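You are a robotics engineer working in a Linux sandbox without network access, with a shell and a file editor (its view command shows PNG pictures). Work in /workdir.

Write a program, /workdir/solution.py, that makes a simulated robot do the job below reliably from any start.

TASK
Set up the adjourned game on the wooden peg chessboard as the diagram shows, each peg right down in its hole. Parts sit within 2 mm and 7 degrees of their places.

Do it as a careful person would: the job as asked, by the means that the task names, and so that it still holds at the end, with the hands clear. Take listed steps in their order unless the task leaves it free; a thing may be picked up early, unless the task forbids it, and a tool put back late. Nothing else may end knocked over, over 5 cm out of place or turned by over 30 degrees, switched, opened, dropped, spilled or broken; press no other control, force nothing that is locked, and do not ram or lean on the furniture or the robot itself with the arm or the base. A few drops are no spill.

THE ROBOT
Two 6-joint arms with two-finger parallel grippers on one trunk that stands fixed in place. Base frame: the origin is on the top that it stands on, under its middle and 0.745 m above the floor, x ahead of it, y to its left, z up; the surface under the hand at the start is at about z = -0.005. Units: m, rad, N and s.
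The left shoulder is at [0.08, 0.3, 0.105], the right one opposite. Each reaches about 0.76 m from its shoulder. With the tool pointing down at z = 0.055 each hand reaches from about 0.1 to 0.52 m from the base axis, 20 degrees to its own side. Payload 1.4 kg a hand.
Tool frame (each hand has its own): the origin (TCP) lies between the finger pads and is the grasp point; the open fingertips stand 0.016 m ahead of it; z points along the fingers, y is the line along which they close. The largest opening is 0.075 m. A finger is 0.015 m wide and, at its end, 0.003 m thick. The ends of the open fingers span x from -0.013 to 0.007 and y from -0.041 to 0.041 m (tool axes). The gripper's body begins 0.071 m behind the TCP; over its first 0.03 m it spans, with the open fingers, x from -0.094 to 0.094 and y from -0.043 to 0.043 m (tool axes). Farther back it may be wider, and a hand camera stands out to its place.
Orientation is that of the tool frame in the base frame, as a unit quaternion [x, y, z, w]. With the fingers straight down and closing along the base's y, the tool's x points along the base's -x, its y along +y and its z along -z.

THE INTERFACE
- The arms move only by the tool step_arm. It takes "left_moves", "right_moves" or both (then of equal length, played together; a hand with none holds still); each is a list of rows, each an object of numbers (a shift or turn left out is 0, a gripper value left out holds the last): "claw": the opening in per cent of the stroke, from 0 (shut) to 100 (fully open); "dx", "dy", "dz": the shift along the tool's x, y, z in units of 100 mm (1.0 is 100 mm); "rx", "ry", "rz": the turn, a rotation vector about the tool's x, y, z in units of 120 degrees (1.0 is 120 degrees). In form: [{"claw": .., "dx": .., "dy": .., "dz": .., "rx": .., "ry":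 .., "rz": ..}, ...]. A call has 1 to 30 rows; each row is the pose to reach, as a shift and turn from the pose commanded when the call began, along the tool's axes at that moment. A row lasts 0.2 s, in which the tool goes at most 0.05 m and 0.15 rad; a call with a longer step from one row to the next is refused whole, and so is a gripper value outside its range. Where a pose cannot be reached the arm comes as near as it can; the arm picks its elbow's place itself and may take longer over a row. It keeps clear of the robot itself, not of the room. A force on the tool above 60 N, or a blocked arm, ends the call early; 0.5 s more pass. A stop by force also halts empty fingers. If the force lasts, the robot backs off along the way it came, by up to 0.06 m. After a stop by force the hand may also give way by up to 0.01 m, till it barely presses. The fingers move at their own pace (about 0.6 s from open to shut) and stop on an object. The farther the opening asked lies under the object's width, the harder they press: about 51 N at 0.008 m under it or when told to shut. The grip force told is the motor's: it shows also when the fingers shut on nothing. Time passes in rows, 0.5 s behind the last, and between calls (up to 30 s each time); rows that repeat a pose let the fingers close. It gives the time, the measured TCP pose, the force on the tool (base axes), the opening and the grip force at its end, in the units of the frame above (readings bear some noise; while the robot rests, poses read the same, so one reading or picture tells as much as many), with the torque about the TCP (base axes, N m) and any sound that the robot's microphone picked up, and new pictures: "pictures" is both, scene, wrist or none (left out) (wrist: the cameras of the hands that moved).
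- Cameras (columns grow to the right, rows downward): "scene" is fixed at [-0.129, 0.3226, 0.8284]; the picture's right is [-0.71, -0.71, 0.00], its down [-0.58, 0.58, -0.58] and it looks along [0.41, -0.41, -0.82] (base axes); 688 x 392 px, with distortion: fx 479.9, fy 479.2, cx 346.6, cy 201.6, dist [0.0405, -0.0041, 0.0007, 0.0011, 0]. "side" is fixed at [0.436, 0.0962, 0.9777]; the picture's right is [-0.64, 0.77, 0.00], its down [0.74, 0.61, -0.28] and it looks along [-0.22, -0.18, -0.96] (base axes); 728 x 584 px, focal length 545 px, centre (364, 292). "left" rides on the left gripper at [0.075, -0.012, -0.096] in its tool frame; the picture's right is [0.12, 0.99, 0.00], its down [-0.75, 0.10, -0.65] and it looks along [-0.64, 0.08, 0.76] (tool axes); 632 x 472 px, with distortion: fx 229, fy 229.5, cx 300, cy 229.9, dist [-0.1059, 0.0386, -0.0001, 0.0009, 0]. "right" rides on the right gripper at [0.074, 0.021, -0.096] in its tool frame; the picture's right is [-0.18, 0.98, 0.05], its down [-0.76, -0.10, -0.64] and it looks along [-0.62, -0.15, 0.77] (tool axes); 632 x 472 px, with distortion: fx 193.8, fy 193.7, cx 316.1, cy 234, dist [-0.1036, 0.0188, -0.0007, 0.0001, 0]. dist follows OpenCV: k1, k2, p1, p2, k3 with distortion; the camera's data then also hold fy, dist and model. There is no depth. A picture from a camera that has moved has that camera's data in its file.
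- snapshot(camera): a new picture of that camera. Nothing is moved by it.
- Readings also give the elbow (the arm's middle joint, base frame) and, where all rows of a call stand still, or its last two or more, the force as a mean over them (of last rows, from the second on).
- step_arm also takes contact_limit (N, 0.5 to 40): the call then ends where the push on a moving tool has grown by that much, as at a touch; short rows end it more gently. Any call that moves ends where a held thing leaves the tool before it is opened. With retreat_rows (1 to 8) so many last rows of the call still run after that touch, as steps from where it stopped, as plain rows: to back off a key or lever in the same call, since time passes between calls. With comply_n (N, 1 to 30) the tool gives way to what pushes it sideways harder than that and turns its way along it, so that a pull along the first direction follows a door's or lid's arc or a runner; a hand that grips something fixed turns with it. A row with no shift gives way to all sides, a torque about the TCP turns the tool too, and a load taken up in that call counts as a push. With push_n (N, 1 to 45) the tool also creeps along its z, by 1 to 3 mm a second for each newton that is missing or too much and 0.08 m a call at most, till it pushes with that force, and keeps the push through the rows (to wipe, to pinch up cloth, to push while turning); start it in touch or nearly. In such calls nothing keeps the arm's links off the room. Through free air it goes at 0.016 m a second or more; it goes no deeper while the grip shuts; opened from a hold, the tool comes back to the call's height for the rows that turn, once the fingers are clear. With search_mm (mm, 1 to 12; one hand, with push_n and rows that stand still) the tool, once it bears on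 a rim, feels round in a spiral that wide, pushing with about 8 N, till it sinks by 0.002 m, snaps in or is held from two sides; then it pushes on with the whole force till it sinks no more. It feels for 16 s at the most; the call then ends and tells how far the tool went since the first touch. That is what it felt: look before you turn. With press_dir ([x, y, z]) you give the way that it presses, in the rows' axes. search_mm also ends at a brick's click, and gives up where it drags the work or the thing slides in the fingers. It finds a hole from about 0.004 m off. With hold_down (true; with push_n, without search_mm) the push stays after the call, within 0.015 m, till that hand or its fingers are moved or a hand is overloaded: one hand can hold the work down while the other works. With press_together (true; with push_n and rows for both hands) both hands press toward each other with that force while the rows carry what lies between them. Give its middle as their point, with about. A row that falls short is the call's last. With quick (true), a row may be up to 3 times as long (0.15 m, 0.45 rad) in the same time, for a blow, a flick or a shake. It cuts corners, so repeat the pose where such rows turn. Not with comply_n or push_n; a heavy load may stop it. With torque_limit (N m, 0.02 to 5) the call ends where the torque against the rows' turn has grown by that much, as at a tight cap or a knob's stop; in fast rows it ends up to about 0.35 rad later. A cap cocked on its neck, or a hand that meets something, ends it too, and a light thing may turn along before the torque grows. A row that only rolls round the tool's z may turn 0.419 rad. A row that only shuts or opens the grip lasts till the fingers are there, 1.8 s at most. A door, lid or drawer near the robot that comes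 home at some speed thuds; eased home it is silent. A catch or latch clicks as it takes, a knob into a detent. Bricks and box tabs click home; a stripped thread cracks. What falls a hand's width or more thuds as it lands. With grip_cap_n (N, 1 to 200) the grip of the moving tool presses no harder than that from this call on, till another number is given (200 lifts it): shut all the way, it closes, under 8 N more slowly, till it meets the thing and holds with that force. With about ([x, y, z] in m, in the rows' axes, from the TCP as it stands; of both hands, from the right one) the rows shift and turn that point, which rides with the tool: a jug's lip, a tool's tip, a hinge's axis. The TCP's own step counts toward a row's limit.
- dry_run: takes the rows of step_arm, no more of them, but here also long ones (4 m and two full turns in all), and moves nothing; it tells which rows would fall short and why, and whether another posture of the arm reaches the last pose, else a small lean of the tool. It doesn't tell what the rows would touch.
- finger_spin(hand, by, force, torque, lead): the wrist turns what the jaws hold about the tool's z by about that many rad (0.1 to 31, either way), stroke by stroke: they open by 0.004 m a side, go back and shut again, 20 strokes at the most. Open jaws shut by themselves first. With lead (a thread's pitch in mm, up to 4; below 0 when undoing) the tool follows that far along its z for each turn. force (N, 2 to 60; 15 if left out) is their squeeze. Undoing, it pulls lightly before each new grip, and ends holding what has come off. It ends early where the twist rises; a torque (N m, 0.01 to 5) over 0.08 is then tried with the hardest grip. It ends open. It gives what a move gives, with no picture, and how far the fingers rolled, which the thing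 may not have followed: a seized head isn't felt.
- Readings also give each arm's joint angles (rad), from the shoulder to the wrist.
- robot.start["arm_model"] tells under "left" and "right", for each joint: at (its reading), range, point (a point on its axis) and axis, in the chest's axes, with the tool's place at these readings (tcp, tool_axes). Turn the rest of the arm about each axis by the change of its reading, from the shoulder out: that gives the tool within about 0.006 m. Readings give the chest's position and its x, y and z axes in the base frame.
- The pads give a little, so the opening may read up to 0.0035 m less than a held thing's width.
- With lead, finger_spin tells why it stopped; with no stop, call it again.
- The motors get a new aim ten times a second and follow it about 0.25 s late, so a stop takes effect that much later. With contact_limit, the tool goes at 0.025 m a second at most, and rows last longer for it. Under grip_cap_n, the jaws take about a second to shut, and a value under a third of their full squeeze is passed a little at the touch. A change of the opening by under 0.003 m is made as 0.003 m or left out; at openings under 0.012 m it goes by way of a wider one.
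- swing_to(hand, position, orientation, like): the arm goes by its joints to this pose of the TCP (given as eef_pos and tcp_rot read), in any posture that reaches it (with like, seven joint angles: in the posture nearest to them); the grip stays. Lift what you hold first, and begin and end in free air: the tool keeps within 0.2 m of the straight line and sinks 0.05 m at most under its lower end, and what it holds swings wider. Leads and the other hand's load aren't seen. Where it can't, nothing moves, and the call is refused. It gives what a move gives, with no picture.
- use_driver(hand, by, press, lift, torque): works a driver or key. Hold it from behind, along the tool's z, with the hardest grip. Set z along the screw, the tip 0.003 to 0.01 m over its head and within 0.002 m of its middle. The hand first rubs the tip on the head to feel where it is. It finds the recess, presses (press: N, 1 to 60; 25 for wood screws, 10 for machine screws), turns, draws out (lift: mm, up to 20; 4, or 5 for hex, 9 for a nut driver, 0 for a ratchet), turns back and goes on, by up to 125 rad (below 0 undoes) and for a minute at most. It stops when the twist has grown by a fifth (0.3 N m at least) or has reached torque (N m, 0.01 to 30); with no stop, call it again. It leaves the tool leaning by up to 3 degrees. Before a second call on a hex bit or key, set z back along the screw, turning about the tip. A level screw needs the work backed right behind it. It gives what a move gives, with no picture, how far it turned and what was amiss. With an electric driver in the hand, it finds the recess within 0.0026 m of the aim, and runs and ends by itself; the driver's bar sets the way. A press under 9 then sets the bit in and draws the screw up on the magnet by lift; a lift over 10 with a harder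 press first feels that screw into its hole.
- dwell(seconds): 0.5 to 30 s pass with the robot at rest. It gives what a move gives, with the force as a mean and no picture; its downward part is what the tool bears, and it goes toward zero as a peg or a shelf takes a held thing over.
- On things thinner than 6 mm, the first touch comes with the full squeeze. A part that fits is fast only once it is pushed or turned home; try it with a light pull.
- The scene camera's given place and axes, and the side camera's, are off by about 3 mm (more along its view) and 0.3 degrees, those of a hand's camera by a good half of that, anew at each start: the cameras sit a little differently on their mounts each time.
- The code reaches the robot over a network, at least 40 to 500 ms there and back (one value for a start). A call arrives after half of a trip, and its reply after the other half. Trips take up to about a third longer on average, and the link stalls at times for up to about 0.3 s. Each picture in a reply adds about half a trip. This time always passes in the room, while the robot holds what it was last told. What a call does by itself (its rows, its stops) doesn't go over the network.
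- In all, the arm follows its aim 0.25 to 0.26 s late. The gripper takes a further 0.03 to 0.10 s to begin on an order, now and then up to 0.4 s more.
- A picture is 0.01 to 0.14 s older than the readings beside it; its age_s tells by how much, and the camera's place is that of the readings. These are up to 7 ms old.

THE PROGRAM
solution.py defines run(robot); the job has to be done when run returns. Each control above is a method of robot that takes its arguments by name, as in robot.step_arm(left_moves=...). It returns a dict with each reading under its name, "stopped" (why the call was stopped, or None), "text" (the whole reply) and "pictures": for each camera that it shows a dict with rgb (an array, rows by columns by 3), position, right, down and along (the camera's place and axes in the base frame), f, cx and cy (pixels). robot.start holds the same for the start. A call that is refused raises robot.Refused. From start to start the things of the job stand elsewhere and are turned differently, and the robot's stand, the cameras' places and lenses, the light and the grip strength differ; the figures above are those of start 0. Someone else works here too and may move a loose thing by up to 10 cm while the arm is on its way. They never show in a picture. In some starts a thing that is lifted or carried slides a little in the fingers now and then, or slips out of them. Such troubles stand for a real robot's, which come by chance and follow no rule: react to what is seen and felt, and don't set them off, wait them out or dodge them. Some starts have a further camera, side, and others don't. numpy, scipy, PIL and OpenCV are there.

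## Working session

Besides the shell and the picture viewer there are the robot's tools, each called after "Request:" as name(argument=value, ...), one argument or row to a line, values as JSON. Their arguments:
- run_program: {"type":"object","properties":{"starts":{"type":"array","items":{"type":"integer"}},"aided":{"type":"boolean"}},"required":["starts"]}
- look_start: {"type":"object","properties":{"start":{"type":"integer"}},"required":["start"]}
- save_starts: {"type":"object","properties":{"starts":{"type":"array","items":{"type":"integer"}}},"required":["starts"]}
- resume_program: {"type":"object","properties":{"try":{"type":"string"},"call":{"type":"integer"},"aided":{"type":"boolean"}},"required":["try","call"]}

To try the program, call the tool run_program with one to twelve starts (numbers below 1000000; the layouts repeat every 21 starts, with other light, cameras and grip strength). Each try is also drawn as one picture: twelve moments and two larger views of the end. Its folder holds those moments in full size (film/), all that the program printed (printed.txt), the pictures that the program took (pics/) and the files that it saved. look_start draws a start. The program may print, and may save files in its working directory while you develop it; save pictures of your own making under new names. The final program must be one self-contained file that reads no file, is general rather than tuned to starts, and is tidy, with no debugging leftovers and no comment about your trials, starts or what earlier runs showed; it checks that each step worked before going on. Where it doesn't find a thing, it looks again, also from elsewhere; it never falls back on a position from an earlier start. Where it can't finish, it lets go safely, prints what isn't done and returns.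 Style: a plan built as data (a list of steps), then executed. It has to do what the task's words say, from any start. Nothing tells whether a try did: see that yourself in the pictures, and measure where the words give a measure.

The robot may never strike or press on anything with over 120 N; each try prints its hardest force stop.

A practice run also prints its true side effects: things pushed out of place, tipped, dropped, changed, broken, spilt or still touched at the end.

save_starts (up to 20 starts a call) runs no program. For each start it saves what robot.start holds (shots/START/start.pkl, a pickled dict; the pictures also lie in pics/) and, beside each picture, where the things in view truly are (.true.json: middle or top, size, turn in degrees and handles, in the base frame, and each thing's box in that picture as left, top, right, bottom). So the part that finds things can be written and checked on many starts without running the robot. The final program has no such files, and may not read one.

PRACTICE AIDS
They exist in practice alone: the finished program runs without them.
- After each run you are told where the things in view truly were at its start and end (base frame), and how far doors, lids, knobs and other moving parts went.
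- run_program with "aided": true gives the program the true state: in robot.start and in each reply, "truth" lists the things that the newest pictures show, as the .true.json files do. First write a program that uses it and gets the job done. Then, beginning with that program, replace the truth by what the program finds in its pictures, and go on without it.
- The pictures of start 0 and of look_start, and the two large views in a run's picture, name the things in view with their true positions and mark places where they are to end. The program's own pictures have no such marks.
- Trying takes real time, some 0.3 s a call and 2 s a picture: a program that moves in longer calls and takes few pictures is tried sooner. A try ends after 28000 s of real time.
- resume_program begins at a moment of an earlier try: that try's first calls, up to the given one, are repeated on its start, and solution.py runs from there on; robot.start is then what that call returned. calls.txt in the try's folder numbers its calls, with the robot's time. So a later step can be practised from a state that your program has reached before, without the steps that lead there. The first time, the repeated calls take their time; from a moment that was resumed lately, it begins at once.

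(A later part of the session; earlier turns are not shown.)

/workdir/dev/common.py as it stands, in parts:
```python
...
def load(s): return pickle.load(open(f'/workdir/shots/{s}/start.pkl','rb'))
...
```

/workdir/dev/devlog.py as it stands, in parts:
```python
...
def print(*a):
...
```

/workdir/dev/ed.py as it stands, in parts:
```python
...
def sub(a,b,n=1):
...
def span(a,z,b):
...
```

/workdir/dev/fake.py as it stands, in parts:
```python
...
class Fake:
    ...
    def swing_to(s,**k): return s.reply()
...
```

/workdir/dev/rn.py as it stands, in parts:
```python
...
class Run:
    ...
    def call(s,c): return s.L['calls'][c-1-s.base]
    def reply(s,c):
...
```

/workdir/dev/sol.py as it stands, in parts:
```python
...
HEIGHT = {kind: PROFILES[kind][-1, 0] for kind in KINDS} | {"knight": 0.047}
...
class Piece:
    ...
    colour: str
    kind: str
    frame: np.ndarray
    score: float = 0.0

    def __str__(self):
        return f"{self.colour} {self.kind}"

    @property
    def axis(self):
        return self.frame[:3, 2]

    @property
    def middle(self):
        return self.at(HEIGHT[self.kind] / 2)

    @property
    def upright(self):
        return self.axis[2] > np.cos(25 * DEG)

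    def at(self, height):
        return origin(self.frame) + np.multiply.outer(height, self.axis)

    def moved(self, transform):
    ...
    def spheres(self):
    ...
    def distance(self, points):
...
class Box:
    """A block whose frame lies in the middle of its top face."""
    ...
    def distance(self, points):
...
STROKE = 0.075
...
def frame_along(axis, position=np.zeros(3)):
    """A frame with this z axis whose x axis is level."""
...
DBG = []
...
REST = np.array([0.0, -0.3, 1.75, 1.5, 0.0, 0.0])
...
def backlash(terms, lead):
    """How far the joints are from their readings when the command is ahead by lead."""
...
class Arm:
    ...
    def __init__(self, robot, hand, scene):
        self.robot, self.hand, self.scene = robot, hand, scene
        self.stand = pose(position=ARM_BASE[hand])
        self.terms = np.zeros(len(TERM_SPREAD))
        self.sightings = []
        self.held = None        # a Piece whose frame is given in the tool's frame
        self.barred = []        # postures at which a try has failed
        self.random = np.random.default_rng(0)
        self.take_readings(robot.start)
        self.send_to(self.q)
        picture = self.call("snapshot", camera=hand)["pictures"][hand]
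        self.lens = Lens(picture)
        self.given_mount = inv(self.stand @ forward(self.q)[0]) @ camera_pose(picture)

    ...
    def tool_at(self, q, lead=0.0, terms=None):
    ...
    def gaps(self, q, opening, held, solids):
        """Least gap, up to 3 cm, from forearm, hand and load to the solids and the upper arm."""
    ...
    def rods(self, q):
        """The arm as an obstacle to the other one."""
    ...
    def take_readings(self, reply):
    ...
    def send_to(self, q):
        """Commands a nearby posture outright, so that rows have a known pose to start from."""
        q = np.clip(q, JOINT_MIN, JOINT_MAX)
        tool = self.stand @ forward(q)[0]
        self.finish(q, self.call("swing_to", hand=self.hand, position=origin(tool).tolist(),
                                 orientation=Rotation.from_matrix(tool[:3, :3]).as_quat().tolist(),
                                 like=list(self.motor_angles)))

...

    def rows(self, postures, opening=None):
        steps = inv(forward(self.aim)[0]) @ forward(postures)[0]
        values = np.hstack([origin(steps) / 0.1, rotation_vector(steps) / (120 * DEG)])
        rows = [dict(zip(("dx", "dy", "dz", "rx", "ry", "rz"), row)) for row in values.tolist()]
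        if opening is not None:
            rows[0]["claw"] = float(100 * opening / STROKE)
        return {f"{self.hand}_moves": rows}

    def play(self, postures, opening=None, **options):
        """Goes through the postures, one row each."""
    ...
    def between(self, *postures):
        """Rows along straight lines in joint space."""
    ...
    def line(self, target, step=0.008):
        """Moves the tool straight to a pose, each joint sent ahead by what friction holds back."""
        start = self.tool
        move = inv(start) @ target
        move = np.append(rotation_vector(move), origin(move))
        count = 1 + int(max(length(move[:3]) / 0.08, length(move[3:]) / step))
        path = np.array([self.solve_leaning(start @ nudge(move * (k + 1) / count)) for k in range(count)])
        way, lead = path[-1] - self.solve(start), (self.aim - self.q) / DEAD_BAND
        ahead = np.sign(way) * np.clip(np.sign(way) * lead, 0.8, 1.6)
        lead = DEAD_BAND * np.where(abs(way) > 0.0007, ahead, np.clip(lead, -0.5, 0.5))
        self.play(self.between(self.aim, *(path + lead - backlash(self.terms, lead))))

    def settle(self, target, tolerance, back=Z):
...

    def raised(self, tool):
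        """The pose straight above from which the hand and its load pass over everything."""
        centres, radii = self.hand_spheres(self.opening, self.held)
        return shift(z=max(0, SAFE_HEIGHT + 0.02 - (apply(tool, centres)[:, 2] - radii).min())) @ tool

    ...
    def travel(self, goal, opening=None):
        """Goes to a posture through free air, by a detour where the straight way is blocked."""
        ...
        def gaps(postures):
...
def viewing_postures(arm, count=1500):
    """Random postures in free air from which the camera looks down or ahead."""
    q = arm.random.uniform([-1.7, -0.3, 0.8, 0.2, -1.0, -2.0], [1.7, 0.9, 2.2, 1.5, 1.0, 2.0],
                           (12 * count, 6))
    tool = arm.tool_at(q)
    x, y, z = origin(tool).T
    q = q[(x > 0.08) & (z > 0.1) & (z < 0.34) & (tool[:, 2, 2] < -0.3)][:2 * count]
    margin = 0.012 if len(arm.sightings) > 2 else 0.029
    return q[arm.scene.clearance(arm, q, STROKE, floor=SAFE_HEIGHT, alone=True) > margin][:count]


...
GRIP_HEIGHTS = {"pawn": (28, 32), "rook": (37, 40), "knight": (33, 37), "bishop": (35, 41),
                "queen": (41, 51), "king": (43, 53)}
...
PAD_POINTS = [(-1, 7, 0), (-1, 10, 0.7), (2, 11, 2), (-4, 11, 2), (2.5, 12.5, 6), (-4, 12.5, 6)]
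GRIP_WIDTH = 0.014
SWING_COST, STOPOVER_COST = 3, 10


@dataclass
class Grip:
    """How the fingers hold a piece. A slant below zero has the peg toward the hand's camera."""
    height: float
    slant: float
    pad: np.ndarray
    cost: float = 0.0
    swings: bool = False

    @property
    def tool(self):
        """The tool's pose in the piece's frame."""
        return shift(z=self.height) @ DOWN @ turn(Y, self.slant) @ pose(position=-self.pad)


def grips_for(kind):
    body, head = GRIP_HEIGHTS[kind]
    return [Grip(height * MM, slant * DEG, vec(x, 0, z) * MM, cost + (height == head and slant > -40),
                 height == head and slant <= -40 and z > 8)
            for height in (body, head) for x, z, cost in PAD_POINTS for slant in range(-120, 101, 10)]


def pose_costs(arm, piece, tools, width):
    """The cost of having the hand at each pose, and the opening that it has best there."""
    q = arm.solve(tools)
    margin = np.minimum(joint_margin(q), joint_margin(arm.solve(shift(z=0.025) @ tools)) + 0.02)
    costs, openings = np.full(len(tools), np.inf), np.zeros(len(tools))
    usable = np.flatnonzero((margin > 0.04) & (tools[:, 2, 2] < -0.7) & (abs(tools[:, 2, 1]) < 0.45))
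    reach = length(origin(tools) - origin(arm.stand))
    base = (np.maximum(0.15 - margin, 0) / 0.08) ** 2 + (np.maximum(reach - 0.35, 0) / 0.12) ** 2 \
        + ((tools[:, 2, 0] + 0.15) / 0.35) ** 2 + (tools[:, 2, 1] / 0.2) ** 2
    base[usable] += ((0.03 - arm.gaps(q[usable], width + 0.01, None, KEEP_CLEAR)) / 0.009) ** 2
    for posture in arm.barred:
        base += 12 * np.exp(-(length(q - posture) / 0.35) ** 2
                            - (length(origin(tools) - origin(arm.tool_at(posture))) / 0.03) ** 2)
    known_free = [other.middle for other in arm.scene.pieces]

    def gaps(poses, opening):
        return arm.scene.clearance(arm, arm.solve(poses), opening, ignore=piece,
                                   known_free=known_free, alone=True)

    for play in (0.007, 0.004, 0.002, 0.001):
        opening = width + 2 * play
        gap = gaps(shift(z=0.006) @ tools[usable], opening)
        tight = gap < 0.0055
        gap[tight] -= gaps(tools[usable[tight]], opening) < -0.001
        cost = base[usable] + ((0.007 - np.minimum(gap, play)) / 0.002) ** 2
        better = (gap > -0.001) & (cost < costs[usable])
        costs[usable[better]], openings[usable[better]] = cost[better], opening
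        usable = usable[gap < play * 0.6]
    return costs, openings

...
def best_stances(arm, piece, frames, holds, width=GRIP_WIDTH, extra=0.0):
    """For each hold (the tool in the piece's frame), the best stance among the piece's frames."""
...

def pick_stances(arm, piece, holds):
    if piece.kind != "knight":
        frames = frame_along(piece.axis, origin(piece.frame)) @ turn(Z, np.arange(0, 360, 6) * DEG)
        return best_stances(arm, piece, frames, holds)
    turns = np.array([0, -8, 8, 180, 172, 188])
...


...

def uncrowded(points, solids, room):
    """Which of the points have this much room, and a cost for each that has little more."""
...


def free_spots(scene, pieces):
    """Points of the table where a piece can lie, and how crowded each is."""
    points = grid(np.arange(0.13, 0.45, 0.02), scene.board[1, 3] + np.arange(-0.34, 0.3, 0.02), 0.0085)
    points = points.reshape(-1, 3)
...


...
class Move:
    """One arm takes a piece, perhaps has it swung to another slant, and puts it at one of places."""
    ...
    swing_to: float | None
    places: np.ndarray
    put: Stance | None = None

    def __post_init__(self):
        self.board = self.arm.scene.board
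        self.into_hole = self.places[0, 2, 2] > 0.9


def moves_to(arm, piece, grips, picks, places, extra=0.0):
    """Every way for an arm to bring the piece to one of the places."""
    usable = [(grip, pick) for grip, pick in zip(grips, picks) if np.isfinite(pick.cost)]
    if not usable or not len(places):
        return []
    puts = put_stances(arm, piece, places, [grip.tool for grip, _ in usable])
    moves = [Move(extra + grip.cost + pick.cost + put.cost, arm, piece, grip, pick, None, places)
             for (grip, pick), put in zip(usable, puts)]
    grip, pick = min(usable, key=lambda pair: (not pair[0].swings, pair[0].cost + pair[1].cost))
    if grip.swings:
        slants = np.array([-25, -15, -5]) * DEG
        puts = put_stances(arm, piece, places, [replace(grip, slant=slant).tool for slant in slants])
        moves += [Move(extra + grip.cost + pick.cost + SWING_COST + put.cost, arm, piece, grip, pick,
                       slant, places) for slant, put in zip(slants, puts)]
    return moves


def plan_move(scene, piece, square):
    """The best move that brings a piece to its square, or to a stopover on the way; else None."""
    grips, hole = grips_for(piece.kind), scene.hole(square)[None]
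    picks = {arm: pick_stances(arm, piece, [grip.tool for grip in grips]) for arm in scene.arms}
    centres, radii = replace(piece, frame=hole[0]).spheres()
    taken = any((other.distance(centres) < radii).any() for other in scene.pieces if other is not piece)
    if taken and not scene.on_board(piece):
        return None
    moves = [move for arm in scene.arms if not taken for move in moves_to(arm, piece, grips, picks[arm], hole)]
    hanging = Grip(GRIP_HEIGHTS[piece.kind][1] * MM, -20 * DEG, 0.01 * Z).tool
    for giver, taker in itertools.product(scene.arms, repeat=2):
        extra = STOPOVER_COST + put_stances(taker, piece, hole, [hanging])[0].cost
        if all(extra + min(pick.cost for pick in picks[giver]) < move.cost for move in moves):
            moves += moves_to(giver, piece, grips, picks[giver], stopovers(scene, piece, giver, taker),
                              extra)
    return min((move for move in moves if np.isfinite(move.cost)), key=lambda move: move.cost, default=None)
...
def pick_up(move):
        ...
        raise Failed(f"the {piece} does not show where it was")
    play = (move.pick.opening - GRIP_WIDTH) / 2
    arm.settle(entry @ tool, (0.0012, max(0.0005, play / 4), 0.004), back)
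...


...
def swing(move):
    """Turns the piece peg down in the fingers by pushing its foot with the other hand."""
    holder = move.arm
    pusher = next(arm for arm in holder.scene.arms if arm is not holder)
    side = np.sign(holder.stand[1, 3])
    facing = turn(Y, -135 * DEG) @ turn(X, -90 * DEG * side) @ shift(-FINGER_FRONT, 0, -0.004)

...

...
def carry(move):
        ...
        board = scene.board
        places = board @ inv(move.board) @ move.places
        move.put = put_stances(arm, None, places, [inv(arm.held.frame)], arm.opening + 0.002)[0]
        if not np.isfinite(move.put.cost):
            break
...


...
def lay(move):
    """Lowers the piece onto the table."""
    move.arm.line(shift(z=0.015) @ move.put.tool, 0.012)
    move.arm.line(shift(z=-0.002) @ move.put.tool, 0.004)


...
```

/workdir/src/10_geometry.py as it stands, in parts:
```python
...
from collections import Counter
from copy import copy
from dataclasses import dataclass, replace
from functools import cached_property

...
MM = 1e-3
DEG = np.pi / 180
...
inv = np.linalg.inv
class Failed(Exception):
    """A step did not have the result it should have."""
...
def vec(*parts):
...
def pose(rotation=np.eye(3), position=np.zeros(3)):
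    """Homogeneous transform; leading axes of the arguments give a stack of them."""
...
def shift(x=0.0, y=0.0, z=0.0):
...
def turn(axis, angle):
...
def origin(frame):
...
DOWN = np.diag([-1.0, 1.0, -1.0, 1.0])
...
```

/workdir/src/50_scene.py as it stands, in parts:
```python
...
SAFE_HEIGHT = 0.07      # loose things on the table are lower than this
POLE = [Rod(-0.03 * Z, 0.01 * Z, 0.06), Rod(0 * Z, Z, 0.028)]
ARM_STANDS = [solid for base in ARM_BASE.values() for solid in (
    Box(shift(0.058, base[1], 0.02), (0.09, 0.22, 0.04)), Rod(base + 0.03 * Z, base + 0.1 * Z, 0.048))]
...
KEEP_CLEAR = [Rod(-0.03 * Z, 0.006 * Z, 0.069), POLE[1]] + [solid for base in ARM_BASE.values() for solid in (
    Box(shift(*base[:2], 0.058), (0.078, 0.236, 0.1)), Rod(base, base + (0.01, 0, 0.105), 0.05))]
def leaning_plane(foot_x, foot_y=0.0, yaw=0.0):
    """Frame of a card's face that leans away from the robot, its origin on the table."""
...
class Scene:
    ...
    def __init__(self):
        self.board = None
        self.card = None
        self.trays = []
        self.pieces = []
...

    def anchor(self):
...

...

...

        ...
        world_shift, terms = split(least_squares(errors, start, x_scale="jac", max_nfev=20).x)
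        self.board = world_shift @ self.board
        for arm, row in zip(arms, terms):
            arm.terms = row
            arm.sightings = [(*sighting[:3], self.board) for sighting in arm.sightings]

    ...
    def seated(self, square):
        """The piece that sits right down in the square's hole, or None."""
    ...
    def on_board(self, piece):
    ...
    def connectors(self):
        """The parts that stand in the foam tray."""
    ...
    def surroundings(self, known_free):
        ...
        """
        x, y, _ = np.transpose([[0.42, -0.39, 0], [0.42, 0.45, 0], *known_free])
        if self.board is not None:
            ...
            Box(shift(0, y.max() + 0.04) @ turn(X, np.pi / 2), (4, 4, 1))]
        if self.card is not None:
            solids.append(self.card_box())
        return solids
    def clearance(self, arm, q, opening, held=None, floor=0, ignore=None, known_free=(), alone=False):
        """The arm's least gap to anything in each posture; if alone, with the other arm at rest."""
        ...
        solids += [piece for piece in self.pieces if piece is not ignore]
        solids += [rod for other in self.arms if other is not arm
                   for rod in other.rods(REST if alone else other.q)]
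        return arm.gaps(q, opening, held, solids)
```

```bash
cd /workdir && cat src/30_view.py | sed -n 1,75p; sed -n '/^def sight_board/,$p' src/30_view.py; grep -n "REST" src/*.py
```

```text
# ---------------------------------------------------------------- pictures

class Lens:
    """A hand camera's optics."""

    def __init__(self, picture):
        self.focal = np.array([picture["f"], picture.get("fy", picture["f"])], float)
        self.centre = np.array([picture["cx"], picture["cy"]], float)
        self.distortion = np.array(picture.get("dist", np.zeros(5)), float)
        self.shape = np.shape(picture["rgb"])[:2]
        self.matrix = np.array([[self.focal[0], 0, self.centre[0]],
                                [0, self.focal[1], self.centre[1]], [0, 0, 1]])
        self.widest = 3.0       # the largest slope of a ray for which the distortion model holds
        slopes = np.linspace(0, self.widest, 100)
        growing = np.diff(self.pixels(vec(slopes, 0, 1))[:, 0]) > 0.2 * slopes[1] * self.focal[0]
        self.widest = slopes[np.argmin(np.append(growing, False))]
        self.coarse_rays = self.rays(grid(range(0, self.shape[1], 2), range(0, self.shape[0], 2))[..., :2])

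    def pixels(self, points):
        depth = np.maximum(points[..., 2], length(points[..., :2]) / self.widest + 1e-9)
        x, y = points[..., 0] / depth, points[..., 1] / depth
        k1, k2, p1, p2, k3 = self.distortion
        r2 = x * x + y * y
        gain = 1 + r2 * (k1 + r2 * (k2 + r2 * k3)) + 2 * (p1 * y + p2 * x)
        return np.stack([x * gain + p2 * r2, y * gain + p1 * r2], -1) * self.focal + self.centre

    def rays(self, pixels):
        """Points at depth 1 that show at these pixels."""
        flat = cv2.undistortPointsIter(np.asarray(pixels, float).reshape(-1, 1, 2), self.matrix,
                                       self.distortion, None, None, (3, 40, 1e-4))[:, 0]
        return vec(flat[:, 0], flat[:, 1], 1)

    def shows(self, points, free):
        """Whether points of the camera's frame fall on the free part of the picture."""
        ahead = length(points[..., :2]) < self.widest * points[..., 2]
        return ahead & (sample(free, self.pixels(points)) > 0.99)


def sample(image, pixels):
    """The image's values at pixel positions of any array shape."""
    flat = np.asarray(pixels, np.float32).reshape(-1, 2)
    padded = np.pad(flat, ((0, 256 - len(flat) % 256), (0, 0))).reshape(-1, 256, 2)
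    values = cv2.remap(image, padded, None, cv2.INTER_LINEAR)
    channels = image.shape[2:]
    return values.reshape(-1, *channels)[:len(flat)].reshape(pixels.shape[:-1] + channels)


def blur(image, sigma):
    return cv2.GaussianBlur(np.asarray(image, np.float32), (0, 0), sigma)


def fill_hull(image, pixels, value=1):
    corners = np.round(np.clip(pixels, -5000, 5000) * 16).astype(np.int32)
    cv2.fillConvexPoly(image, cv2.convexHull(corners), value, shift=4)


class View:
    """A picture from a hand camera together with the arm's posture."""

    def __init__(self, arm, picture):
        self.arm, self.lens = arm, arm.lens
        self.rgb = np.asarray(picture["rgb"], np.uint8)
        self.q = inverse(inv(arm.stand) @ camera_pose(picture) @ inv(arm.given_mount))
        self.lead, self.opening = arm.aim - self.q, arm.opening
        self.board_in_camera = None
        self.refresh()

    def refresh(self):
        """Takes over the arm's latest calibration."""
        self.tool = self.arm.tool_at(self.q, self.lead)
        self.pose = self.tool @ self.arm.mount
        self.free = self.arm.free_picture(self.opening)

def sight_board(view, known, trusted):
    """The board's pose as the view shows it, or None. A trusted pose is tried first."""
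    if trusted:
        board = fit_corners(view, known, SQUARE)
        if board is not None:
            board = best_checker(view, [board], SQUARE, 0.25, head_start=25)
            if board_shift(known, levelled_board(board)) < 0.004 + 0.01 * view.range_to(board):
                return board
    yaw, height = combinations(np.arange(0, 90, 4) * DEG, [0.022] if trusted else [0.005, 0.03])
    middle = (0.33, 0.0) if known is None else origin(known)[:2]
    board = find_checker(view, shift(*middle, height) @ turn(Z, yaw), SQUARE)
    if board is None or board[2, 2] < np.cos(12 * DEG):
        return None
    if trusted and view.pose[2, 3] - board[2, 3] < 0.6 * view.range_to(board):
        return None         # too flat a sight to tell where the squares end
    return board @ turn(Z, np.pi * (known is not None and board[:3, 0] @ known[:3, 0] < 0))


def levelled_board(frame):
    return shift(*origin(frame)[:2], BOARD_SIZE[2]) @ turn(Z, heading(frame[:3, 0]))


def board_shift(before, after):
    """How far the squares of the board lie apart between two poses, at most."""
    corners = grid([-0.1, 0.1], [-0.1, 0.1])
    return length(apply(before, corners) - apply(after, corners)).max()
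src/50_scene.py:135:                   for rod in other.rods(REST if alone else other.q)]
src/60_arm.py:7:REST = np.array([0.0, -0.3, 1.75, 1.5, 0.0, 0.0])
src/60_arm.py:260:        detours = np.vstack([np.clip(detours, JOINT_MIN + 0.03, JOINT_MAX - 0.03), REST])
src/60_arm.py:267:            yield from ([a, REST, b] for a, b in zip(free[:20], free[::-1]))
src/80_handling.py:105:    pusher.travel(REST)
src/90_job.py:17:            if arm is not but and abs(arm.aim - REST).max() > 0.01:
src/90_job.py:18:                arm.travel(REST)
```

```bash
cd /workdir && python - <<'E'
import json
d=json.load(open('shots/0/pics/000_scene.true.json')); print({k:v for k,v in d.items() if k!='things'})
for t in d['things']:
    if 'knight' in t['name'] or 'board' in t['name'] or 'cream peg rook' in t['name']: print(t)
E
cat src/45_pieces.py
```

```text
{'time_s': 0.0}
{'name': 'wooden peg chessboard', 'centre': [0.334, -0.044, 0.006], 'size': [0.236, 0.236, 0.022], 'yaw': -90.0, 'tilt': 0, 'foot_top_z': [-0.005, 0.017], 'box': [235, 138, 395, 274]}
{'name': 'cream peg rook', 'centre': [0.452, 0.202, 0.018], 'size': [0.02, 0.02, 0.045], 'yaw': -31.0, 'tilt': 0, 'foot_top_z': [-0.005, 0.04]}
{'name': 'cream peg knight', 'centre': [0.363, 0.27, 0.019], 'size': [0.02, 0.02, 0.048], 'yaw': 94.0, 'tilt': 0, 'foot_top_z': [-0.005, 0.043]}
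{'name': 'red peg knight', 'centre': [0.44, -0.214, 0.019], 'size': [0.02, 0.02, 0.048], 'yaw': 40.0, 'tilt': 0, 'foot_top_z': [-0.005, 0.043], 'box': [333, 120, 342, 136]}


# ---------------------------------------------------------------- finding pieces

# Weights of log red, green and blue that set a piece off from wood.
TONE = {"cream": (-2, 2.5, 0.5), "red": (1, -1, 0)}
# What a step in hue, to lighter and to darker counts toward a piece's edge.
EDGE_WEIGHTS = {"cream": ((-20, 17, 3), 7, 4.5), "red": ((9.4, -9.4, 0), 2.3, 3.3)}
# How far a fit may turn a piece about, and shift it along, its own axes.
LOOSE = (0.5, 0.5, 2, 0.01, 0.01, 0.01)
STANDING = (0.01, 0.01, 2, 0.01, 0.01, 0.001)
SEATED = (0.05, 0.05, 2, 0.01, 0.01, 0.005)
LEVEL = (0.01, 0.01, 0.2, 0.01, 0.01, 0.0005)       # in upright axes through its middle
PINCHED = (0.03, 0.1, 0.05, 0.002, 0.001, 0.003)    # in the tool's axes
SLIDING = (0.05, 0.2, 0.05, 0.004, 0.001, 0.006)    # likewise
QUICK = vec(3, 2.5, 2, 1) * MM
THOROUGH = vec(3, 2.5, 2, 1.5, 1, 0.8, 0.5) * MM


def surface_classes(view, scene):
    """For every second pixel: 0 unusable, 1 table, 2 dark wood, 3 foam, 4 light square."""
    rows, columns = view.free[::2, ::2].shape
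    eye = origin(view.pose)
    ahead = apply(view.pose, view.lens.coarse_rays)
    classes, nearest = np.ones(len(ahead), np.uint8), np.full(len(ahead), np.inf)
    for block in scene.blocks():
        share = block.entry(eye, ahead)
        classes[share < nearest] = 3 if block.size is FOAM_SIZE else 2
        nearest = np.minimum(nearest, share)
    on_board = apply(inv(scene.board), eye + (ahead - eye) * np.minimum(nearest, 9)[:, None]) / SQUARE
    classes[(abs(on_board) < 4).all(1) & (np.floor(on_board[:, :2]).sum(1) % 2 == 1)] = 4
    above_table = (eye[2] - ahead[:, 2]) * np.minimum(scene.card_box().entry(eye, ahead), 9) < eye[2]
    classes[np.isinf(nearest) & above_table] = 0
    return classes.reshape(rows, columns) * view.free[::2, ::2]


def mark_pieces(view, scene):
    """An image that rates each pixel as cream, as red and as usable at all, from 0 to 1."""
    classes = surface_classes(view, scene)
    colours = np.log(blur(view.rgb, 1.0)[::2, ::2] + 10)
    neutral = (np.indices(classes.shape).sum(0) % 2 * 255).astype(np.uint8)   # leaves a median alone
    marks = []
    for weights in TONE.values():
        tone = colours @ weights
        tone = np.clip(128 + 50 * (tone - np.median(tone[classes > 0])), 0, 255).astype(np.uint8)
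        ground = np.zeros_like(tone)
        for kind in (1, 2, 3, 4):
            own = classes == kind
            median = cv2.medianBlur(np.where(own, tone, neutral), 41 if kind == 1 else 31)
            ground[own] = median[own]
        ground = cv2.dilate(ground, np.ones((3, 3), np.uint8))
        marks.append(np.clip((tone - 1.0 * ground) / 10 - 0.5, 0, 1))
    marks[0] *= colours.max(-1) - colours[..., 0] < 0.25        # neither green nor blue
    return np.dstack(marks + [ndimage.binary_erosion(classes)]).astype(np.float32)


def votes(views, scene, points):
    """For each point, the share of the views that see cream there, and red."""
    total, weights = np.zeros(points.shape[:-1] + (2,)), np.full(points.shape[:-1], 4.0)
    for view in views:
        local = apply(inv(view.pose), points)
        marks = sample(view.marks, view.lens.pixels(local) / 2)
        weight = marks[..., 2] * (local[..., 2] > 0.3 * length(local)) / length(local) ** 2 \
            * scene.in_sight(origin(view.pose), points)
        total += weight[..., None] * marks[..., :2]
        weights += weight
    return total / weights[..., None]


def best_views(views, scene, point, count):
    """The views that show a point from nearest and from the most different sides."""
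    around = point + vec(*combinations([-0.012, 0.012], [-0.012, 0.012], [0, 0.025]))
    sights = np.array([origin(view.pose) - point for view in views]).reshape(-1, 3)
    gain = np.array([(view.shows(around) & scene.in_sight(origin(view.pose), around)).mean() ** 2
                     * view.lens.focal[0] for view in views]) / length(sights)
    gain, chosen = np.where(gain > 300, gain, 0), []
    while len(chosen) < count and gain.any():
        best = gain.argmax()
        chosen.append(views[best])
        gain *= np.clip(0.5 + length(unit(sights) - unit(sights[best])), 0, 1)
        gain[best] = 0
    return chosen


def trace_rod(views, scene, seed, colour):
    """Middle, upward direction and length of the coloured stick that passes by the seed."""
    span = np.arange(-0.06, 0.061, 0.0025)
    cells = np.array([grid(span + seed[0], span + seed[1], z) for z in np.arange(0.003, 0.085, 0.0025)])
    share = votes(views, scene, cells)[..., COLOURS.index(colour)]
    share /= np.clip(share[length(cells - seed) < 0.006].mean() + 0.1, 0.5, 1)
    labels = ndimage.label(share > 0.55, np.ones((3, 3, 3)))[0]
    near = labels[(length(cells - seed) < 0.006) & (labels > 0)]
    if not len(near):
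        return None
    own = labels == np.bincount(near).argmax()
    points, weights = cells[own], share[own] - 0.45
    ends = np.random.default_rng(0).choice(points, (2, 300, 1), p=weights / weights.sum())
    ends[0] = seed + np.clip(ends[0] - seed, -0.004, 0.004)
    apart = length(np.cross(points - ends[0], unit(ends[1] - ends[0] + 1e-6)))
    apart = apart[(np.exp(-(apart / 0.008) ** 4) @ weights).argmax()]
    for _ in range(4):
        inner = weights * np.exp(-(apart / 0.009) ** 4) + 1e-9
        middle = inner @ points / inner.sum()
        axis = np.linalg.eigh((points - middle).T * inner @ (points - middle))[1][:, 2]
        apart = length(np.cross(points - middle, axis))
    along = (points[apart < 0.009] - middle) @ axis
    if len(along) < 50:
        return None
    low, high = np.percentile(along, [1, 99])
    return middle + axis * (low + high) / 2, axis * np.sign(axis[2] + 1e-9), high - low


def outline(piece, view):
    """Points of the piece's frame that lie on its outline in the view, and the outward normals."""
    local = inv(view.pose) @ piece.frame
    corners = apply(local, np.vstack(PARTS[piece.kind]))
    flat = corners[:, :2] / np.maximum(corners[:, 2:], 0.02)
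    zoom = 200 / np.ptp(flat, axis=0).max()
    low = flat.min(0) - 3 / zoom
    canvas = np.zeros((207, 207), np.uint8)
    for part in np.split((flat - low) * zoom, np.cumsum([len(part) for part in PARTS[piece.kind]])[:-1]):
        fill_hull(canvas, part)
    contour = max(cv2.findContours(canvas, cv2.RETR_EXTERNAL, cv2.CHAIN_APPROX_NONE)[0], key=len)[:, 0]
    contour = ndimage.gaussian_filter1d(contour / zoom + low, 2, axis=0, mode="wrap")
    points = vec(*contour.T, 1)
    pixels = view.lens.pixels(points)
    tangents = np.roll(pixels, -1, 0) - np.roll(pixels, 1, 0)
    run = np.cumsum(length(tangents)) / 2
    picks = np.searchsorted(run, np.arange(0, run[-1], 1.5))
    depths = corners[cKDTree(flat).query(contour[picks])[1], 2:]
    return apply(inv(local), points[picks] * depths), unit(tangents[picks] @ [[0, 1], [-1, 0]])


def find_edges(view, colour, pixels, normals, reach):
    """Offset along each normal to the piece's edge, and how distinct that edge is (0 to 1)."""
    steps = np.arange(-np.ceil(3 * reach) - 7, np.ceil(3 * reach) + 8) / 2
    lines = pixels[:, None] + steps[:, None] * normals[:, None]
    levels = ndimage.gaussian_filter1d(np.log(sample(view.smooth, lines) + 200), 1, 0, mode="wrap")
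    drop = ndimage.correlate1d(levels, [1, 1, 0, -1, -1], 1)
    hue, lighter, darker = EDGE_WEIGHTS[colour]
    light = drop @ [0.3, 0.55, 0.15]
    drop = drop @ hue + np.maximum(lighter * light, -darker * light)
    before, middle, after, steps = drop[:, 4:-6], drop[:, 5:-5], drop[:, 6:-4], steps[5:-5]
    marks = sample(view.marks, lines / 2)
    own, usable = marks[..., COLOURS.index(colour)], marks[..., 2]
    strength = np.tanh(np.maximum(middle, 0)) * (middle >= np.maximum(before, after)) \
        * (1 - 0.4 * (usable * (1 - own))[:, 1:-9]) * (1 - 0.7 * (usable * own)[:, 10:])
    best = np.arange(len(pixels)), (strength * np.exp(-0.5 * (steps / reach) ** 2)).argmax(1)
    fraction = np.clip(peak_offset(before[best], middle[best], after[best]), -0.5, 0.5)
    return steps[best[1]] + fraction / 2, strength[best]


def fit_piece(piece, views, scene, spread, reaches=THOROUGH, about=None, slack=0.001):
    """Moves a piece until its outline lies on the edges in the views, and scores it.

    spread is how far it may turn about and shift along its own axes, or those of the frame
    about. reaches is how far edges are sought in each round, slack how far a camera may be off.
    """
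    start = frame = piece.frame if about is None else about
    within, offsets = inv(frame) @ piece.frame, np.zeros((len(views), 2))
    stiffness = np.append(spread, np.full(offsets.size, slack)) ** -2.0
    for reach in reaches:
        moved = inv(start) @ frame
        matrix = np.diag(stiffness)
        pull = -stiffness * np.concatenate([rotation_vector(moved), origin(moved), offsets.ravel()])
        matches = []
        for k, view in enumerate(views):
            points, normals = outline(piece, view)
            points, local = apply(within, points), inv(view.pose) @ frame
            scale = view.lens.focal[0] / length(origin(local))
            pixels, *probes = view.lens.pixels(apply(local, points + np.eye(4)[:, None, 1:] * 1e-5))
            slopes = ((probes - pixels) * normals).sum(-1).T / 1e-5
            slopes = np.hstack([np.cross(points, slopes), slopes, normals * scale])
            pixels += offsets[k] * scale
            sight = origin(view.pose), apply(frame, points)
            seen = (sample(view.free, pixels + normals) > 0) & scene.in_sight(*sight) \
                & ~scene.overlapped(*sight, piece)
            tolerance = np.hypot(reach * scale, 0.8)
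            errors, strength = find_edges(view, piece.colour, pixels, normals, tolerance)
            weights = seen * strength ** 2 / (2 * tolerance ** 2 + 1.5 * errors ** 2)
            own = np.r_[:6, 6 + 2 * k:8 + 2 * k]
            matrix[np.ix_(own, own)] += slopes.T * weights @ slopes
            pull[own] += slopes.T * weights @ errors
            matches.extend((strength * np.exp(-(errors / np.hypot(0.0005 * scale, 0.6)) ** 2))[seen])
        change = 1.3 * np.linalg.solve(matrix, pull)
        frame = frame @ nudge(change[:6])
        offsets += change[6:].reshape(-1, 2)
        piece = replace(piece, frame=frame @ within, score=np.sum(matches) / (len(matches) + 10))
    return piece


def frame_along(axis, position=np.zeros(3)):
    """A frame with this z axis whose x axis is level."""
    tilt = np.arccos(np.clip(axis[2], -1, 1))
    return pose(position=position) @ turn(Z, heading(axis) + np.pi / 2) @ turn(X, tilt)


def first_guesses(scene, kind, seed, middle, axis, extent):
    """Frames in which a piece may make up this stick, each with the freedom its fit is to have."""
    if axis[2] > 0.6 or extent < 0.03:
        foot = middle + axis * (seed[2] - middle[2]) / axis[2] if axis[2] > 0.9 else seed
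        ground = scene.surface(foot)
        yield from ((shift(*foot[:2], z), STANDING) for z in {ground, max(ground - PEG, 0)})
    if 0.25 < axis[2] < 0.97:
        low = min(extent / 2 + 0.004, (middle[2] - 0.002) / axis[2])
        yield frame_along(axis, middle - axis * low), LOOSE
    if axis[2] < 0.8 and abs(HEIGHT[kind] - 0.008 - extent) < 0.02:
        for way in (axis, -axis):
            yield frame_along(way, middle - way * (HEIGHT[kind] / 2 + 0.001)), LOOSE


def identify(views, scene, colour, kinds, seed):
    """The best fit of each kind of piece to what shows at the seed."""
    rod, fits = trace_rod(views, scene, seed, colour), {}
    for kind in kinds if rod else ():
        rolls = np.arange(0, 360, 45 if kind == "knight" else 360) * DEG
        tries = [(fit_piece(Piece(colour, kind, frame @ turn(Z, roll)), views[:5], scene, spread, QUICK), spread)
                 for frame, spread in first_guesses(scene, kind, seed, *rod) for roll in rolls]
        if tries:
            piece, spread = max(tries, key=lambda entry: entry[0].score * scene.footing(entry[0]))
            fits[kind] = fit_piece(piece, views, scene, spread)
            fits[kind].score *= scene.footing(fits[kind])
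    return fits


def find_candidates(views, scene, points, sought):
    """Whatever looks like one of the sought pieces over these points, each as its fits by kind."""
    ground = points + Z * scene.surface(points)[..., None]
    cells = ground + np.arange(0.008, 0.045, 0.007)[:, None, None, None] * Z
    shares = ndimage.gaussian_filter(votes(views, scene, cells), (0.5, 1, 1, 0))
    shares[1] = np.maximum(shares[1], 1.3 * shares.mean(0))      # a column: a piece that stands
    cells, shares = cells[:3], shares[:3]
    shares[..., [not any(colour == own for own, _ in sought) for colour in COLOURS]] = 0
    for solid in [*scene.pieces, *POLE, *ARM_STANDS, scene.card_box(), *scene.connectors()]:
        shares[solid.distance(cells) < 0.004] = 0
    candidates, found, sure = [], list(scene.pieces), 0
    while shares.max() > (0.55 if sure >= len(sought) else 0.2):
        *cell, shade = np.unravel_index(shares.argmax(), shares.shape)
        seed, colour = cells[tuple(cell)], COLOURS[shade]
        share = shares.max()
        shares[length(cells - seed) < 0.014, shade] = 0
        near = best_views(views, scene, seed, 8)
        fits = identify(near, scene, colour, {kind for own, kind in sought if own == colour}, seed)
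        best = max(fits.values(), key=lambda piece: piece.score, default=None)
        DBG.append((share, best and best.score))
        if best and best.score > 0.17 and all(piece.distance(best.middle) > 0.002 for piece in found):
            shares[best.distance(cells) < 0.009, shade] = 0
            for p in fits.values(): p.dbg = share, near
            candidates.append(fits)
            found.append(best)
            sure += best.score > 0.25
    return candidates
DBG = []


def assign(candidates, sought):
    """The pieces that best account for the candidates, each with its lead over another reading."""
    table = np.array([[fits[kind].score if kind in fits and fits[kind].colour == colour else 0
                       for fits in candidates] + [0] * len(sought) for colour, kind in sought])

    def total(scores):
        return scores[linear_sum_assignment(-scores)].sum()

    chosen = []
    for row, column in zip(*linear_sum_assignment(-table)):
        if table[row, column] > 0:
            without = table.copy()
            without[[entry == sought[row] for entry in sought], column] = -1
            lead = (total(table) - total(without)) / table[row, column]
            chosen.append((candidates[column][sought[row][1]], lead))
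    return chosen
```

```bash
cd /workdir/dev && python - <<'E'
from ed import *
# --- scene
sub('''        self.board = None
        self.card = None
''','''        self.site = vec(0.31, 0, 0)     # the middle of the work area: where the board was first seen
        self.board = None
        self.card = None
''')
sub('''        self.board = world_shift @ self.board
''','''        self.board = world_shift @ self.board
        self.site = origin(self.board)
''')
span('''        x, y, _ = np.transpose([[0.42, -0.39, 0]''','''        if self.card is not None:
            solids.append''','''        x, y, _ = np.transpose([[0.42, -0.39, 0], [0.42, 0.45, 0], self.site + (0.11, -0.38, 0), *known_free])
        solids = POLE + ARM_STANDS + self.connectors() + [
            Box(leaning_plane(x.max() + 0.015), (4, 4, 1)),
            Box(shift(0, y.min() - 0.04) @ turn(X, -np.pi / 2), (4, 4, 1)),
            Box(shift(0, y.max() + 0.04) @ turn(X, np.pi / 2), (4, 4, 1)),
            Box(shift(-0.23, self.site[1] - 0.61, 0.19), (1, 0.5, 0.13))]       # the window sill
''')
sub('''        solids += [rod for other in self.arms if other is not arm
                   for rod in other.rods(REST if alone else other.q)]
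''','''        solids += arm.other.rods(arm.other.rest if alone else arm.other.q)
''')
# --- arm
sub('''        self.take_readings(robot.start)
        self.send_to(self.q)
''','''        self.rest = REST
        self.take_readings(robot.start)
        self.aim = self.q
        self.send_to(self.q)
''')
sub('''    @property
    def tool(self):
        return self.tool_at(self.q, self.aim - self.q)
''','''    @property
    def other(self):
        return next(arm for arm in self.scene.arms if arm is not self)

    @property
    def tool(self):
        return self.tool_at(self.q, self.aim - self.q)
''')
span('''        self.finish(q, self.call("swing_to"''','''    def rows(self''','''        with suppress(self.robot.Refused):      # close to the other arm, the last command stands
            self.finish(q, self.robot.swing_to(
                hand=self.hand, position=origin(tool).tolist(), like=list(self.motor_angles),
                orientation=Rotation.from_matrix(tool[:3, :3]).as_quat().tolist()))

    def finish(self, aim, reply):
        self.take_readings(reply)
        self.aim = self.q if reply["stopped"] else aim
        if self.held and self.opening < 0.002:
            lost, self.held = self.held, None
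            raise Failed(f"the {lost} slipped from the fingers")
        if reply["stopped"]:
            raise Failed(reply["stopped"])

''')
sub('from copy import copy\n','from contextlib import suppress\nfrom copy import copy\n')
sub('from functools import cached_property','from functools import cache, cached_property, partial')
sub('''        self.play(self.between(self.aim, *(path + lead - backlash(self.terms, lead))))
''','''        postures = [self.aim, *(path + lead - backlash(self.terms, lead))]
        self.play(self.between(*postures))
        if abs(self.aim - self.q).max() > 0.12:
            self.play(self.between(self.aim, *postures[-2::-1]))
            raise Failed(f"the {self.hand} hand met something")
''')
sub("JOINT_MAX - 0.03), REST])","JOINT_MAX - 0.03), REST, self.rest])")
sub('''    def raised(self, tool):''','''    def choose_rest(self):
        """Swivels the resting posture away from the other arm as far as there is room."""
        postures = REST + np.outer(np.linspace(0.75, 0, 6) * np.sign(self.stand[1, 3]), np.eye(6)[0])
        self.rest = postures[np.minimum(self.scene.clearance(self, postures, STROKE, alone=True), 0.025).argmax()]

    def raised(self, tool):''')
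sub("clearance(arm, q, STROKE, floor=SAFE_HEIGHT, alone=True)","clearance(arm, q, STROKE, arm.held, SAFE_HEIGHT, alone=True)")
# --- pieces
sub("        share = shares.max()\n","")
sub("        DBG.append((share, best and best.score))\n","")
sub("            for p in fits.values(): p.dbg = share, near\n","")
sub("DBG = []\n","")
# --- planning
span('''GRIP_WIDTH = 0.014''','''def pose_costs''','''GRIP_WIDTH = 0.014
SWING_COST, STOPOVER_COST = 3, 10
TURNS = np.arange(-180, 180, 10) * DEG      # of a piece about its axis when it is put down


@dataclass
class Grip:
    """How the fingers hold a piece.

    A slant below zero has the peg toward the hand's camera. spin turns the hand round the
    piece's axis, and a twist of a quarter turn has the fingers close along that axis.
    """
    height: float
    slant: float
    pad: np.ndarray
    cost: float = 0.0
    swings: bool = False
    width: float = GRIP_WIDTH
    spin: float = 0.0
    twist: float = 0.0

    @property
    def tool(self):
        """The tool's pose in the piece's frame."""
        return shift(z=self.height) @ turn(Z, self.spin) @ DOWN @ turn(X, self.twist) \\
            @ turn(Y, self.slant) @ pose(position=-self.pad)


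def grips_for(kind):
    """Lists of grips of one width each: by body or head, then by the foot, then end to end."""
    body, head = GRIP_HEIGHTS[kind]
    pads = [(vec(x, 0, z) * MM, cost) for x, z, cost in PAD_POINTS]
    usual = [Grip(height * MM, slant * DEG, pad, cost + (height == head and slant > -40),
                  height == head and slant <= -40 and pad[2] > 0.008)
             for height in (body, head) for pad, cost in pads for slant in range(-120, 101, 10)]
    if kind == "knight":        # by the cheeks, or by nose and mane
        for spins, width, cost in (((0, 180), 0.011, 0), ((90, 270), 0.019, 7)):
            yield [replace(grip, spin=spin * DEG, width=width, cost=grip.cost + cost)
                   for grip in usual for spin in spins]
    else:
        yield usual
    yield [Grip(0.0115, way * slant * DEG, pad, cost + 5, width=0.02)
           for pad, cost in pads[:4] for slant in range(60, 121, 10) for way in (1, -1)]
    yield [Grip(HEIGHT[kind] / 2, 0, vec(-1, 0, 8) * MM, 7, width=HEIGHT[kind], twist=way * twist * DEG)
           for twist in range(80, 101, 5) for way in (1, -1)]


''')
sub('''    base[usable] += ((0.03 - arm.gaps(q[usable], width + 0.01, None, KEEP_CLEAR)) / 0.009) ** 2
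''','''    robot = KEEP_CLEAR + arm.other.rods(arm.other.rest)
    base[usable] += ((0.03 - arm.gaps(q[usable], width + 0.01, None, robot)) / 0.009) ** 2
''')
sub("        opening = width + 2 * play\n","        opening = min(width + 2 * play, STROKE)\n")
span('''def pick_stances(arm, piece, holds):''','''def uncrowded''','''def pick_stances(arm, piece, grips):
    holds, width = [grip.tool for grip in grips], grips[0].width
    if piece.kind == "knight" and width < 0.02:
        return best_stances(arm, piece, piece.frame @ turn(Z, vec(0, -8, 8) * DEG), holds, width, (0, 1, 1))
    frames = frame_along(piece.axis, origin(piece.frame)) @ turn(Z, np.arange(0, 360, 6) * DEG)
    return best_stances(arm, piece, frames, holds, width)


def put_stances(arm, piece, places, holds, width=GRIP_WIDTH, turn_costs=0.0):
    frames = places[:, None] @ turn(Z, TURNS)
    return best_stances(arm, piece, frames.reshape(-1, 4, 4), holds, width, turn_costs)


''')
sub("scene.board[1, 3] + np.arange(-0.34, 0.3, 0.02), 0.0085)","scene.site[1] + np.arange(-0.32, 0.3, 0.02), 0.0085)")
span('''    places: np.ndarray
    put: Stance''',None,'''    places: np.ndarray
    turn_costs: np.ndarray
    put: Stance | None = None

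    def __post_init__(self):
        self.board = self.arm.scene.board
        self.into_hole = self.places[0, 2, 2] > 0.9


def moves_to(arm, piece, grips, picks, places, turn_costs=0.0, extra=0.0):
    """Every way for an arm to bring the piece to one of the places."""
    ways = [(grip, pick, None) for grip, pick in zip(grips, picks) if np.isfinite(pick.cost)]
    if not ways or not len(places):
        return []
    grip, pick, _ = min(ways, key=lambda way: (not way[0].swings, way[0].cost + way[1].cost))
    ways += [(grip, pick, slant * DEG) for slant in (-25, -15, -5) if grip.swings]
    holds = [(grip if slant is None else replace(grip, slant=slant)).tool for grip, _, slant in ways]
    puts = put_stances(arm, piece, places, holds, grip.width, turn_costs)
    return [Move(extra + grip.cost + pick.cost + put.cost + SWING_COST * (slant is not None),
                 arm, piece, grip, pick, slant, places, turn_costs)
            for (grip, pick, slant), put in zip(ways, puts) if np.isfinite(put.cost)]


def plan_move(scene, piece, square):
    """The best move that brings a piece to its square, or to a stopover on the way; else None.

    A knight is to face the h file, as in the diagram; where that takes a second move, it is
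    first set down in its hole turned.
    """
    hole, there = scene.hole(square)[None], scene.seated(square) is piece
    centres, radii = replace(piece, frame=hole[0]).spheres()
    taken = any((other.distance(centres) < radii).any() for other in scene.pieces if other is not piece)
    if taken and not scene.on_board(piece):
        return None
    turn_costs = np.where((TURNS != 0) & (piece.kind == "knight"), np.inf if there else 4 + 2.5 * abs(TURNS), 0)
    hanging = Grip(GRIP_HEIGHTS[piece.kind][1] * MM, -20 * DEG, 0.01 * Z).tool
    onward = {arm: STOPOVER_COST + put_stances(arm, piece, hole, [hanging])[0].cost for arm in scene.arms}
    places_for, moves = cache(partial(stopovers, scene, piece)), []

    def promising(cost):
        return cost < min((move.cost for move in moves), default=np.inf)

    for grips in grips_for(piece.kind):
        picks = {arm: pick_stances(arm, piece, grips) for arm in scene.arms if promising(grips[0].cost)}
        for arm in () if taken else picks:
            moves += moves_to(arm, piece, grips, picks[arm], hole, turn_costs)
        for giver, taker in () if there else itertools.product(picks, scene.arms):
            if promising(grips[0].cost + onward[taker] + min(pick.cost for pick in picks[giver])):
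                moves += moves_to(giver, piece, grips, picks[giver], places_for(giver, taker), extra=onward[taker])
    return min(moves, key=lambda move: move.cost, default=None)
''')
# --- handling
sub("play = (move.pick.opening - GRIP_WIDTH) / 2","play = (move.pick.opening - move.grip.width) / 2")
sub('''    holder = move.arm
    pusher = next(arm for arm in holder.scene.arms if arm is not holder)
''','''    holder, pusher = move.arm, move.arm.other
''')
sub("pusher.travel(REST)","pusher.travel(pusher.rest)")
sub('''        places = board @ inv(move.board) @ move.places
        move.put = put_stances(arm, None, places, [inv(arm.held.frame)], arm.opening + 0.002)[0]
''','''        places = (board @ inv(move.board) if move.into_hole else shift(z=0.004)) @ move.places
        move.put, = put_stances(arm, None, places, [inv(arm.held.frame)], arm.opening + 0.002, move.turn_costs)
''')
sub('''    move.arm.line(shift(z=0.015) @ move.put.tool, 0.012)
    move.arm.line(shift(z=-0.002) @ move.put.tool, 0.004)''','''    move.arm.line(shift(z=0.012) @ move.put.tool, 0.012)
    move.arm.line(shift(z=-0.006) @ move.put.tool, 0.004)''')
E
cd ..; cat dev/det.py | head -30; sed -n '/^def label_match/,$p' src/35_reading.py | head -40
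```

```text
import os; os.environ['OPENBLAS_NUM_THREADS']='1'
from data import *
import sys
from multiprocessing import Pool
cv2.setNumThreads(1)
def one(run):
    sc,V=getx(run); t=time.time(); out=[]; ims=[]
    for v in V: v.marks=mark_pieces(v,sc)
    DBG.clear(); C=find_candidates(V,sc,grid(np.arange(0.03,0.6,.003),sc.board[1,3]+np.arange(-.41,.39,.003)),SOUGHT); A=assign(C,SOUGHT)
    pickle.dump([(p.colour,p.kind,p.frame,p.score) for p,_ in A],open(f'/workdir/runs/{run}/pieces.pkl','wb'))
    T=align(sc,truth(int(run.split('start')[1]))); E=[]
    for x in T:
        p,lead=min(A,key=lambda a:length(a[0].middle-x[2])); d=length(p.middle-x[2]); E.append(d*1e3); tl=np.degrees(np.arccos(p.axis[2]))
        if d>.01 or (p.colour,p.kind)!=x[:2] or abs(tl-x[3])>6 or lead<.1:
            out.append(f'   BAD {x[0]} {x[1]} {x[2]*1e3} tilt {x[3]} got {p} {tl:.0f} d {d*1e3:.0f} lead {lead:.2f}'); ims+=([show(v,p) for v in p.dbg[1]]+[np.zeros((150,150,3),'u1')]*6)[:6]
    extra=['%.2f'%max(p.score for p in f.values()) for f in C if not any(p is q for p in f.values() for q,_ in A)]
    return '\n'.join([f'{run[4:]} {time.time()-t:.0f}s n {len(A)}/{len(DBG)} err {np.median(E):.1f}/{max(E):.1f} score {min(p.score for p,_ in A):.2f} lead {min(l for _,l in A):.2f} share {min(p.dbg[0] for p,_ in A):.2f} extra '+' '.join(extra)]+out),ims
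if __name__=='__main__':
    runs=[r for r in RUNS if len(sys.argv)<2 or r.split('start')[1] in sys.argv[1:]]; I=[]
    for s,ims in Pool(2).imap(one,runs): print(s); I+=ims
    if I: sheet(I[:96],12,'../v/a.png')
def label_match(sightings):
    """How much better the board's rim labels read as it is taken to lie than turned half round."""
    span = np.arange(-120, 121) * MM
    picture, covered = flat_picture(sightings, grid(span, span))
    grey = np.where(covered, picture.mean(-1), 0)
    total = 0.0
    for signs, size in (("ABCDEFGH", (12, 9)), ("12345678", (8, 11))):
        shapes = []
        for sign in signs:
            drawn = cv2.putText(np.zeros((90, 90), np.uint8), sign, (10, 75),
                                cv2.FONT_HERSHEY_SIMPLEX, 2.5, 255, 9)
            left, top, width, height = cv2.boundingRect(drawn)
            shapes.append(blur(cv2.resize(drawn[top:top + height, left:left + width], size,
                                          interpolation=cv2.INTER_AREA), 0.7)[::-1].ravel())
        for (image, weight), rim in itertools.product(((grey, 1), (grey[::-1, ::-1].copy(), -1)),
                                                      (9, 231)):
            places = [(29 + 26 * k, rim) if signs.isalpha() else (rim, 29 + 26 * k) for k in range(8)]
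            cells = [cv2.getRectSubPix(image, size, place).ravel() for place in places]
            a, b = (unit(rows - rows.mean(1, keepdims=True)) for rows in map(np.array, (cells, shapes)))
            total += weight * unit((a - a.mean(0)).ravel()) @ unit((b - b.mean(0)).ravel()) / 4
    return total
```

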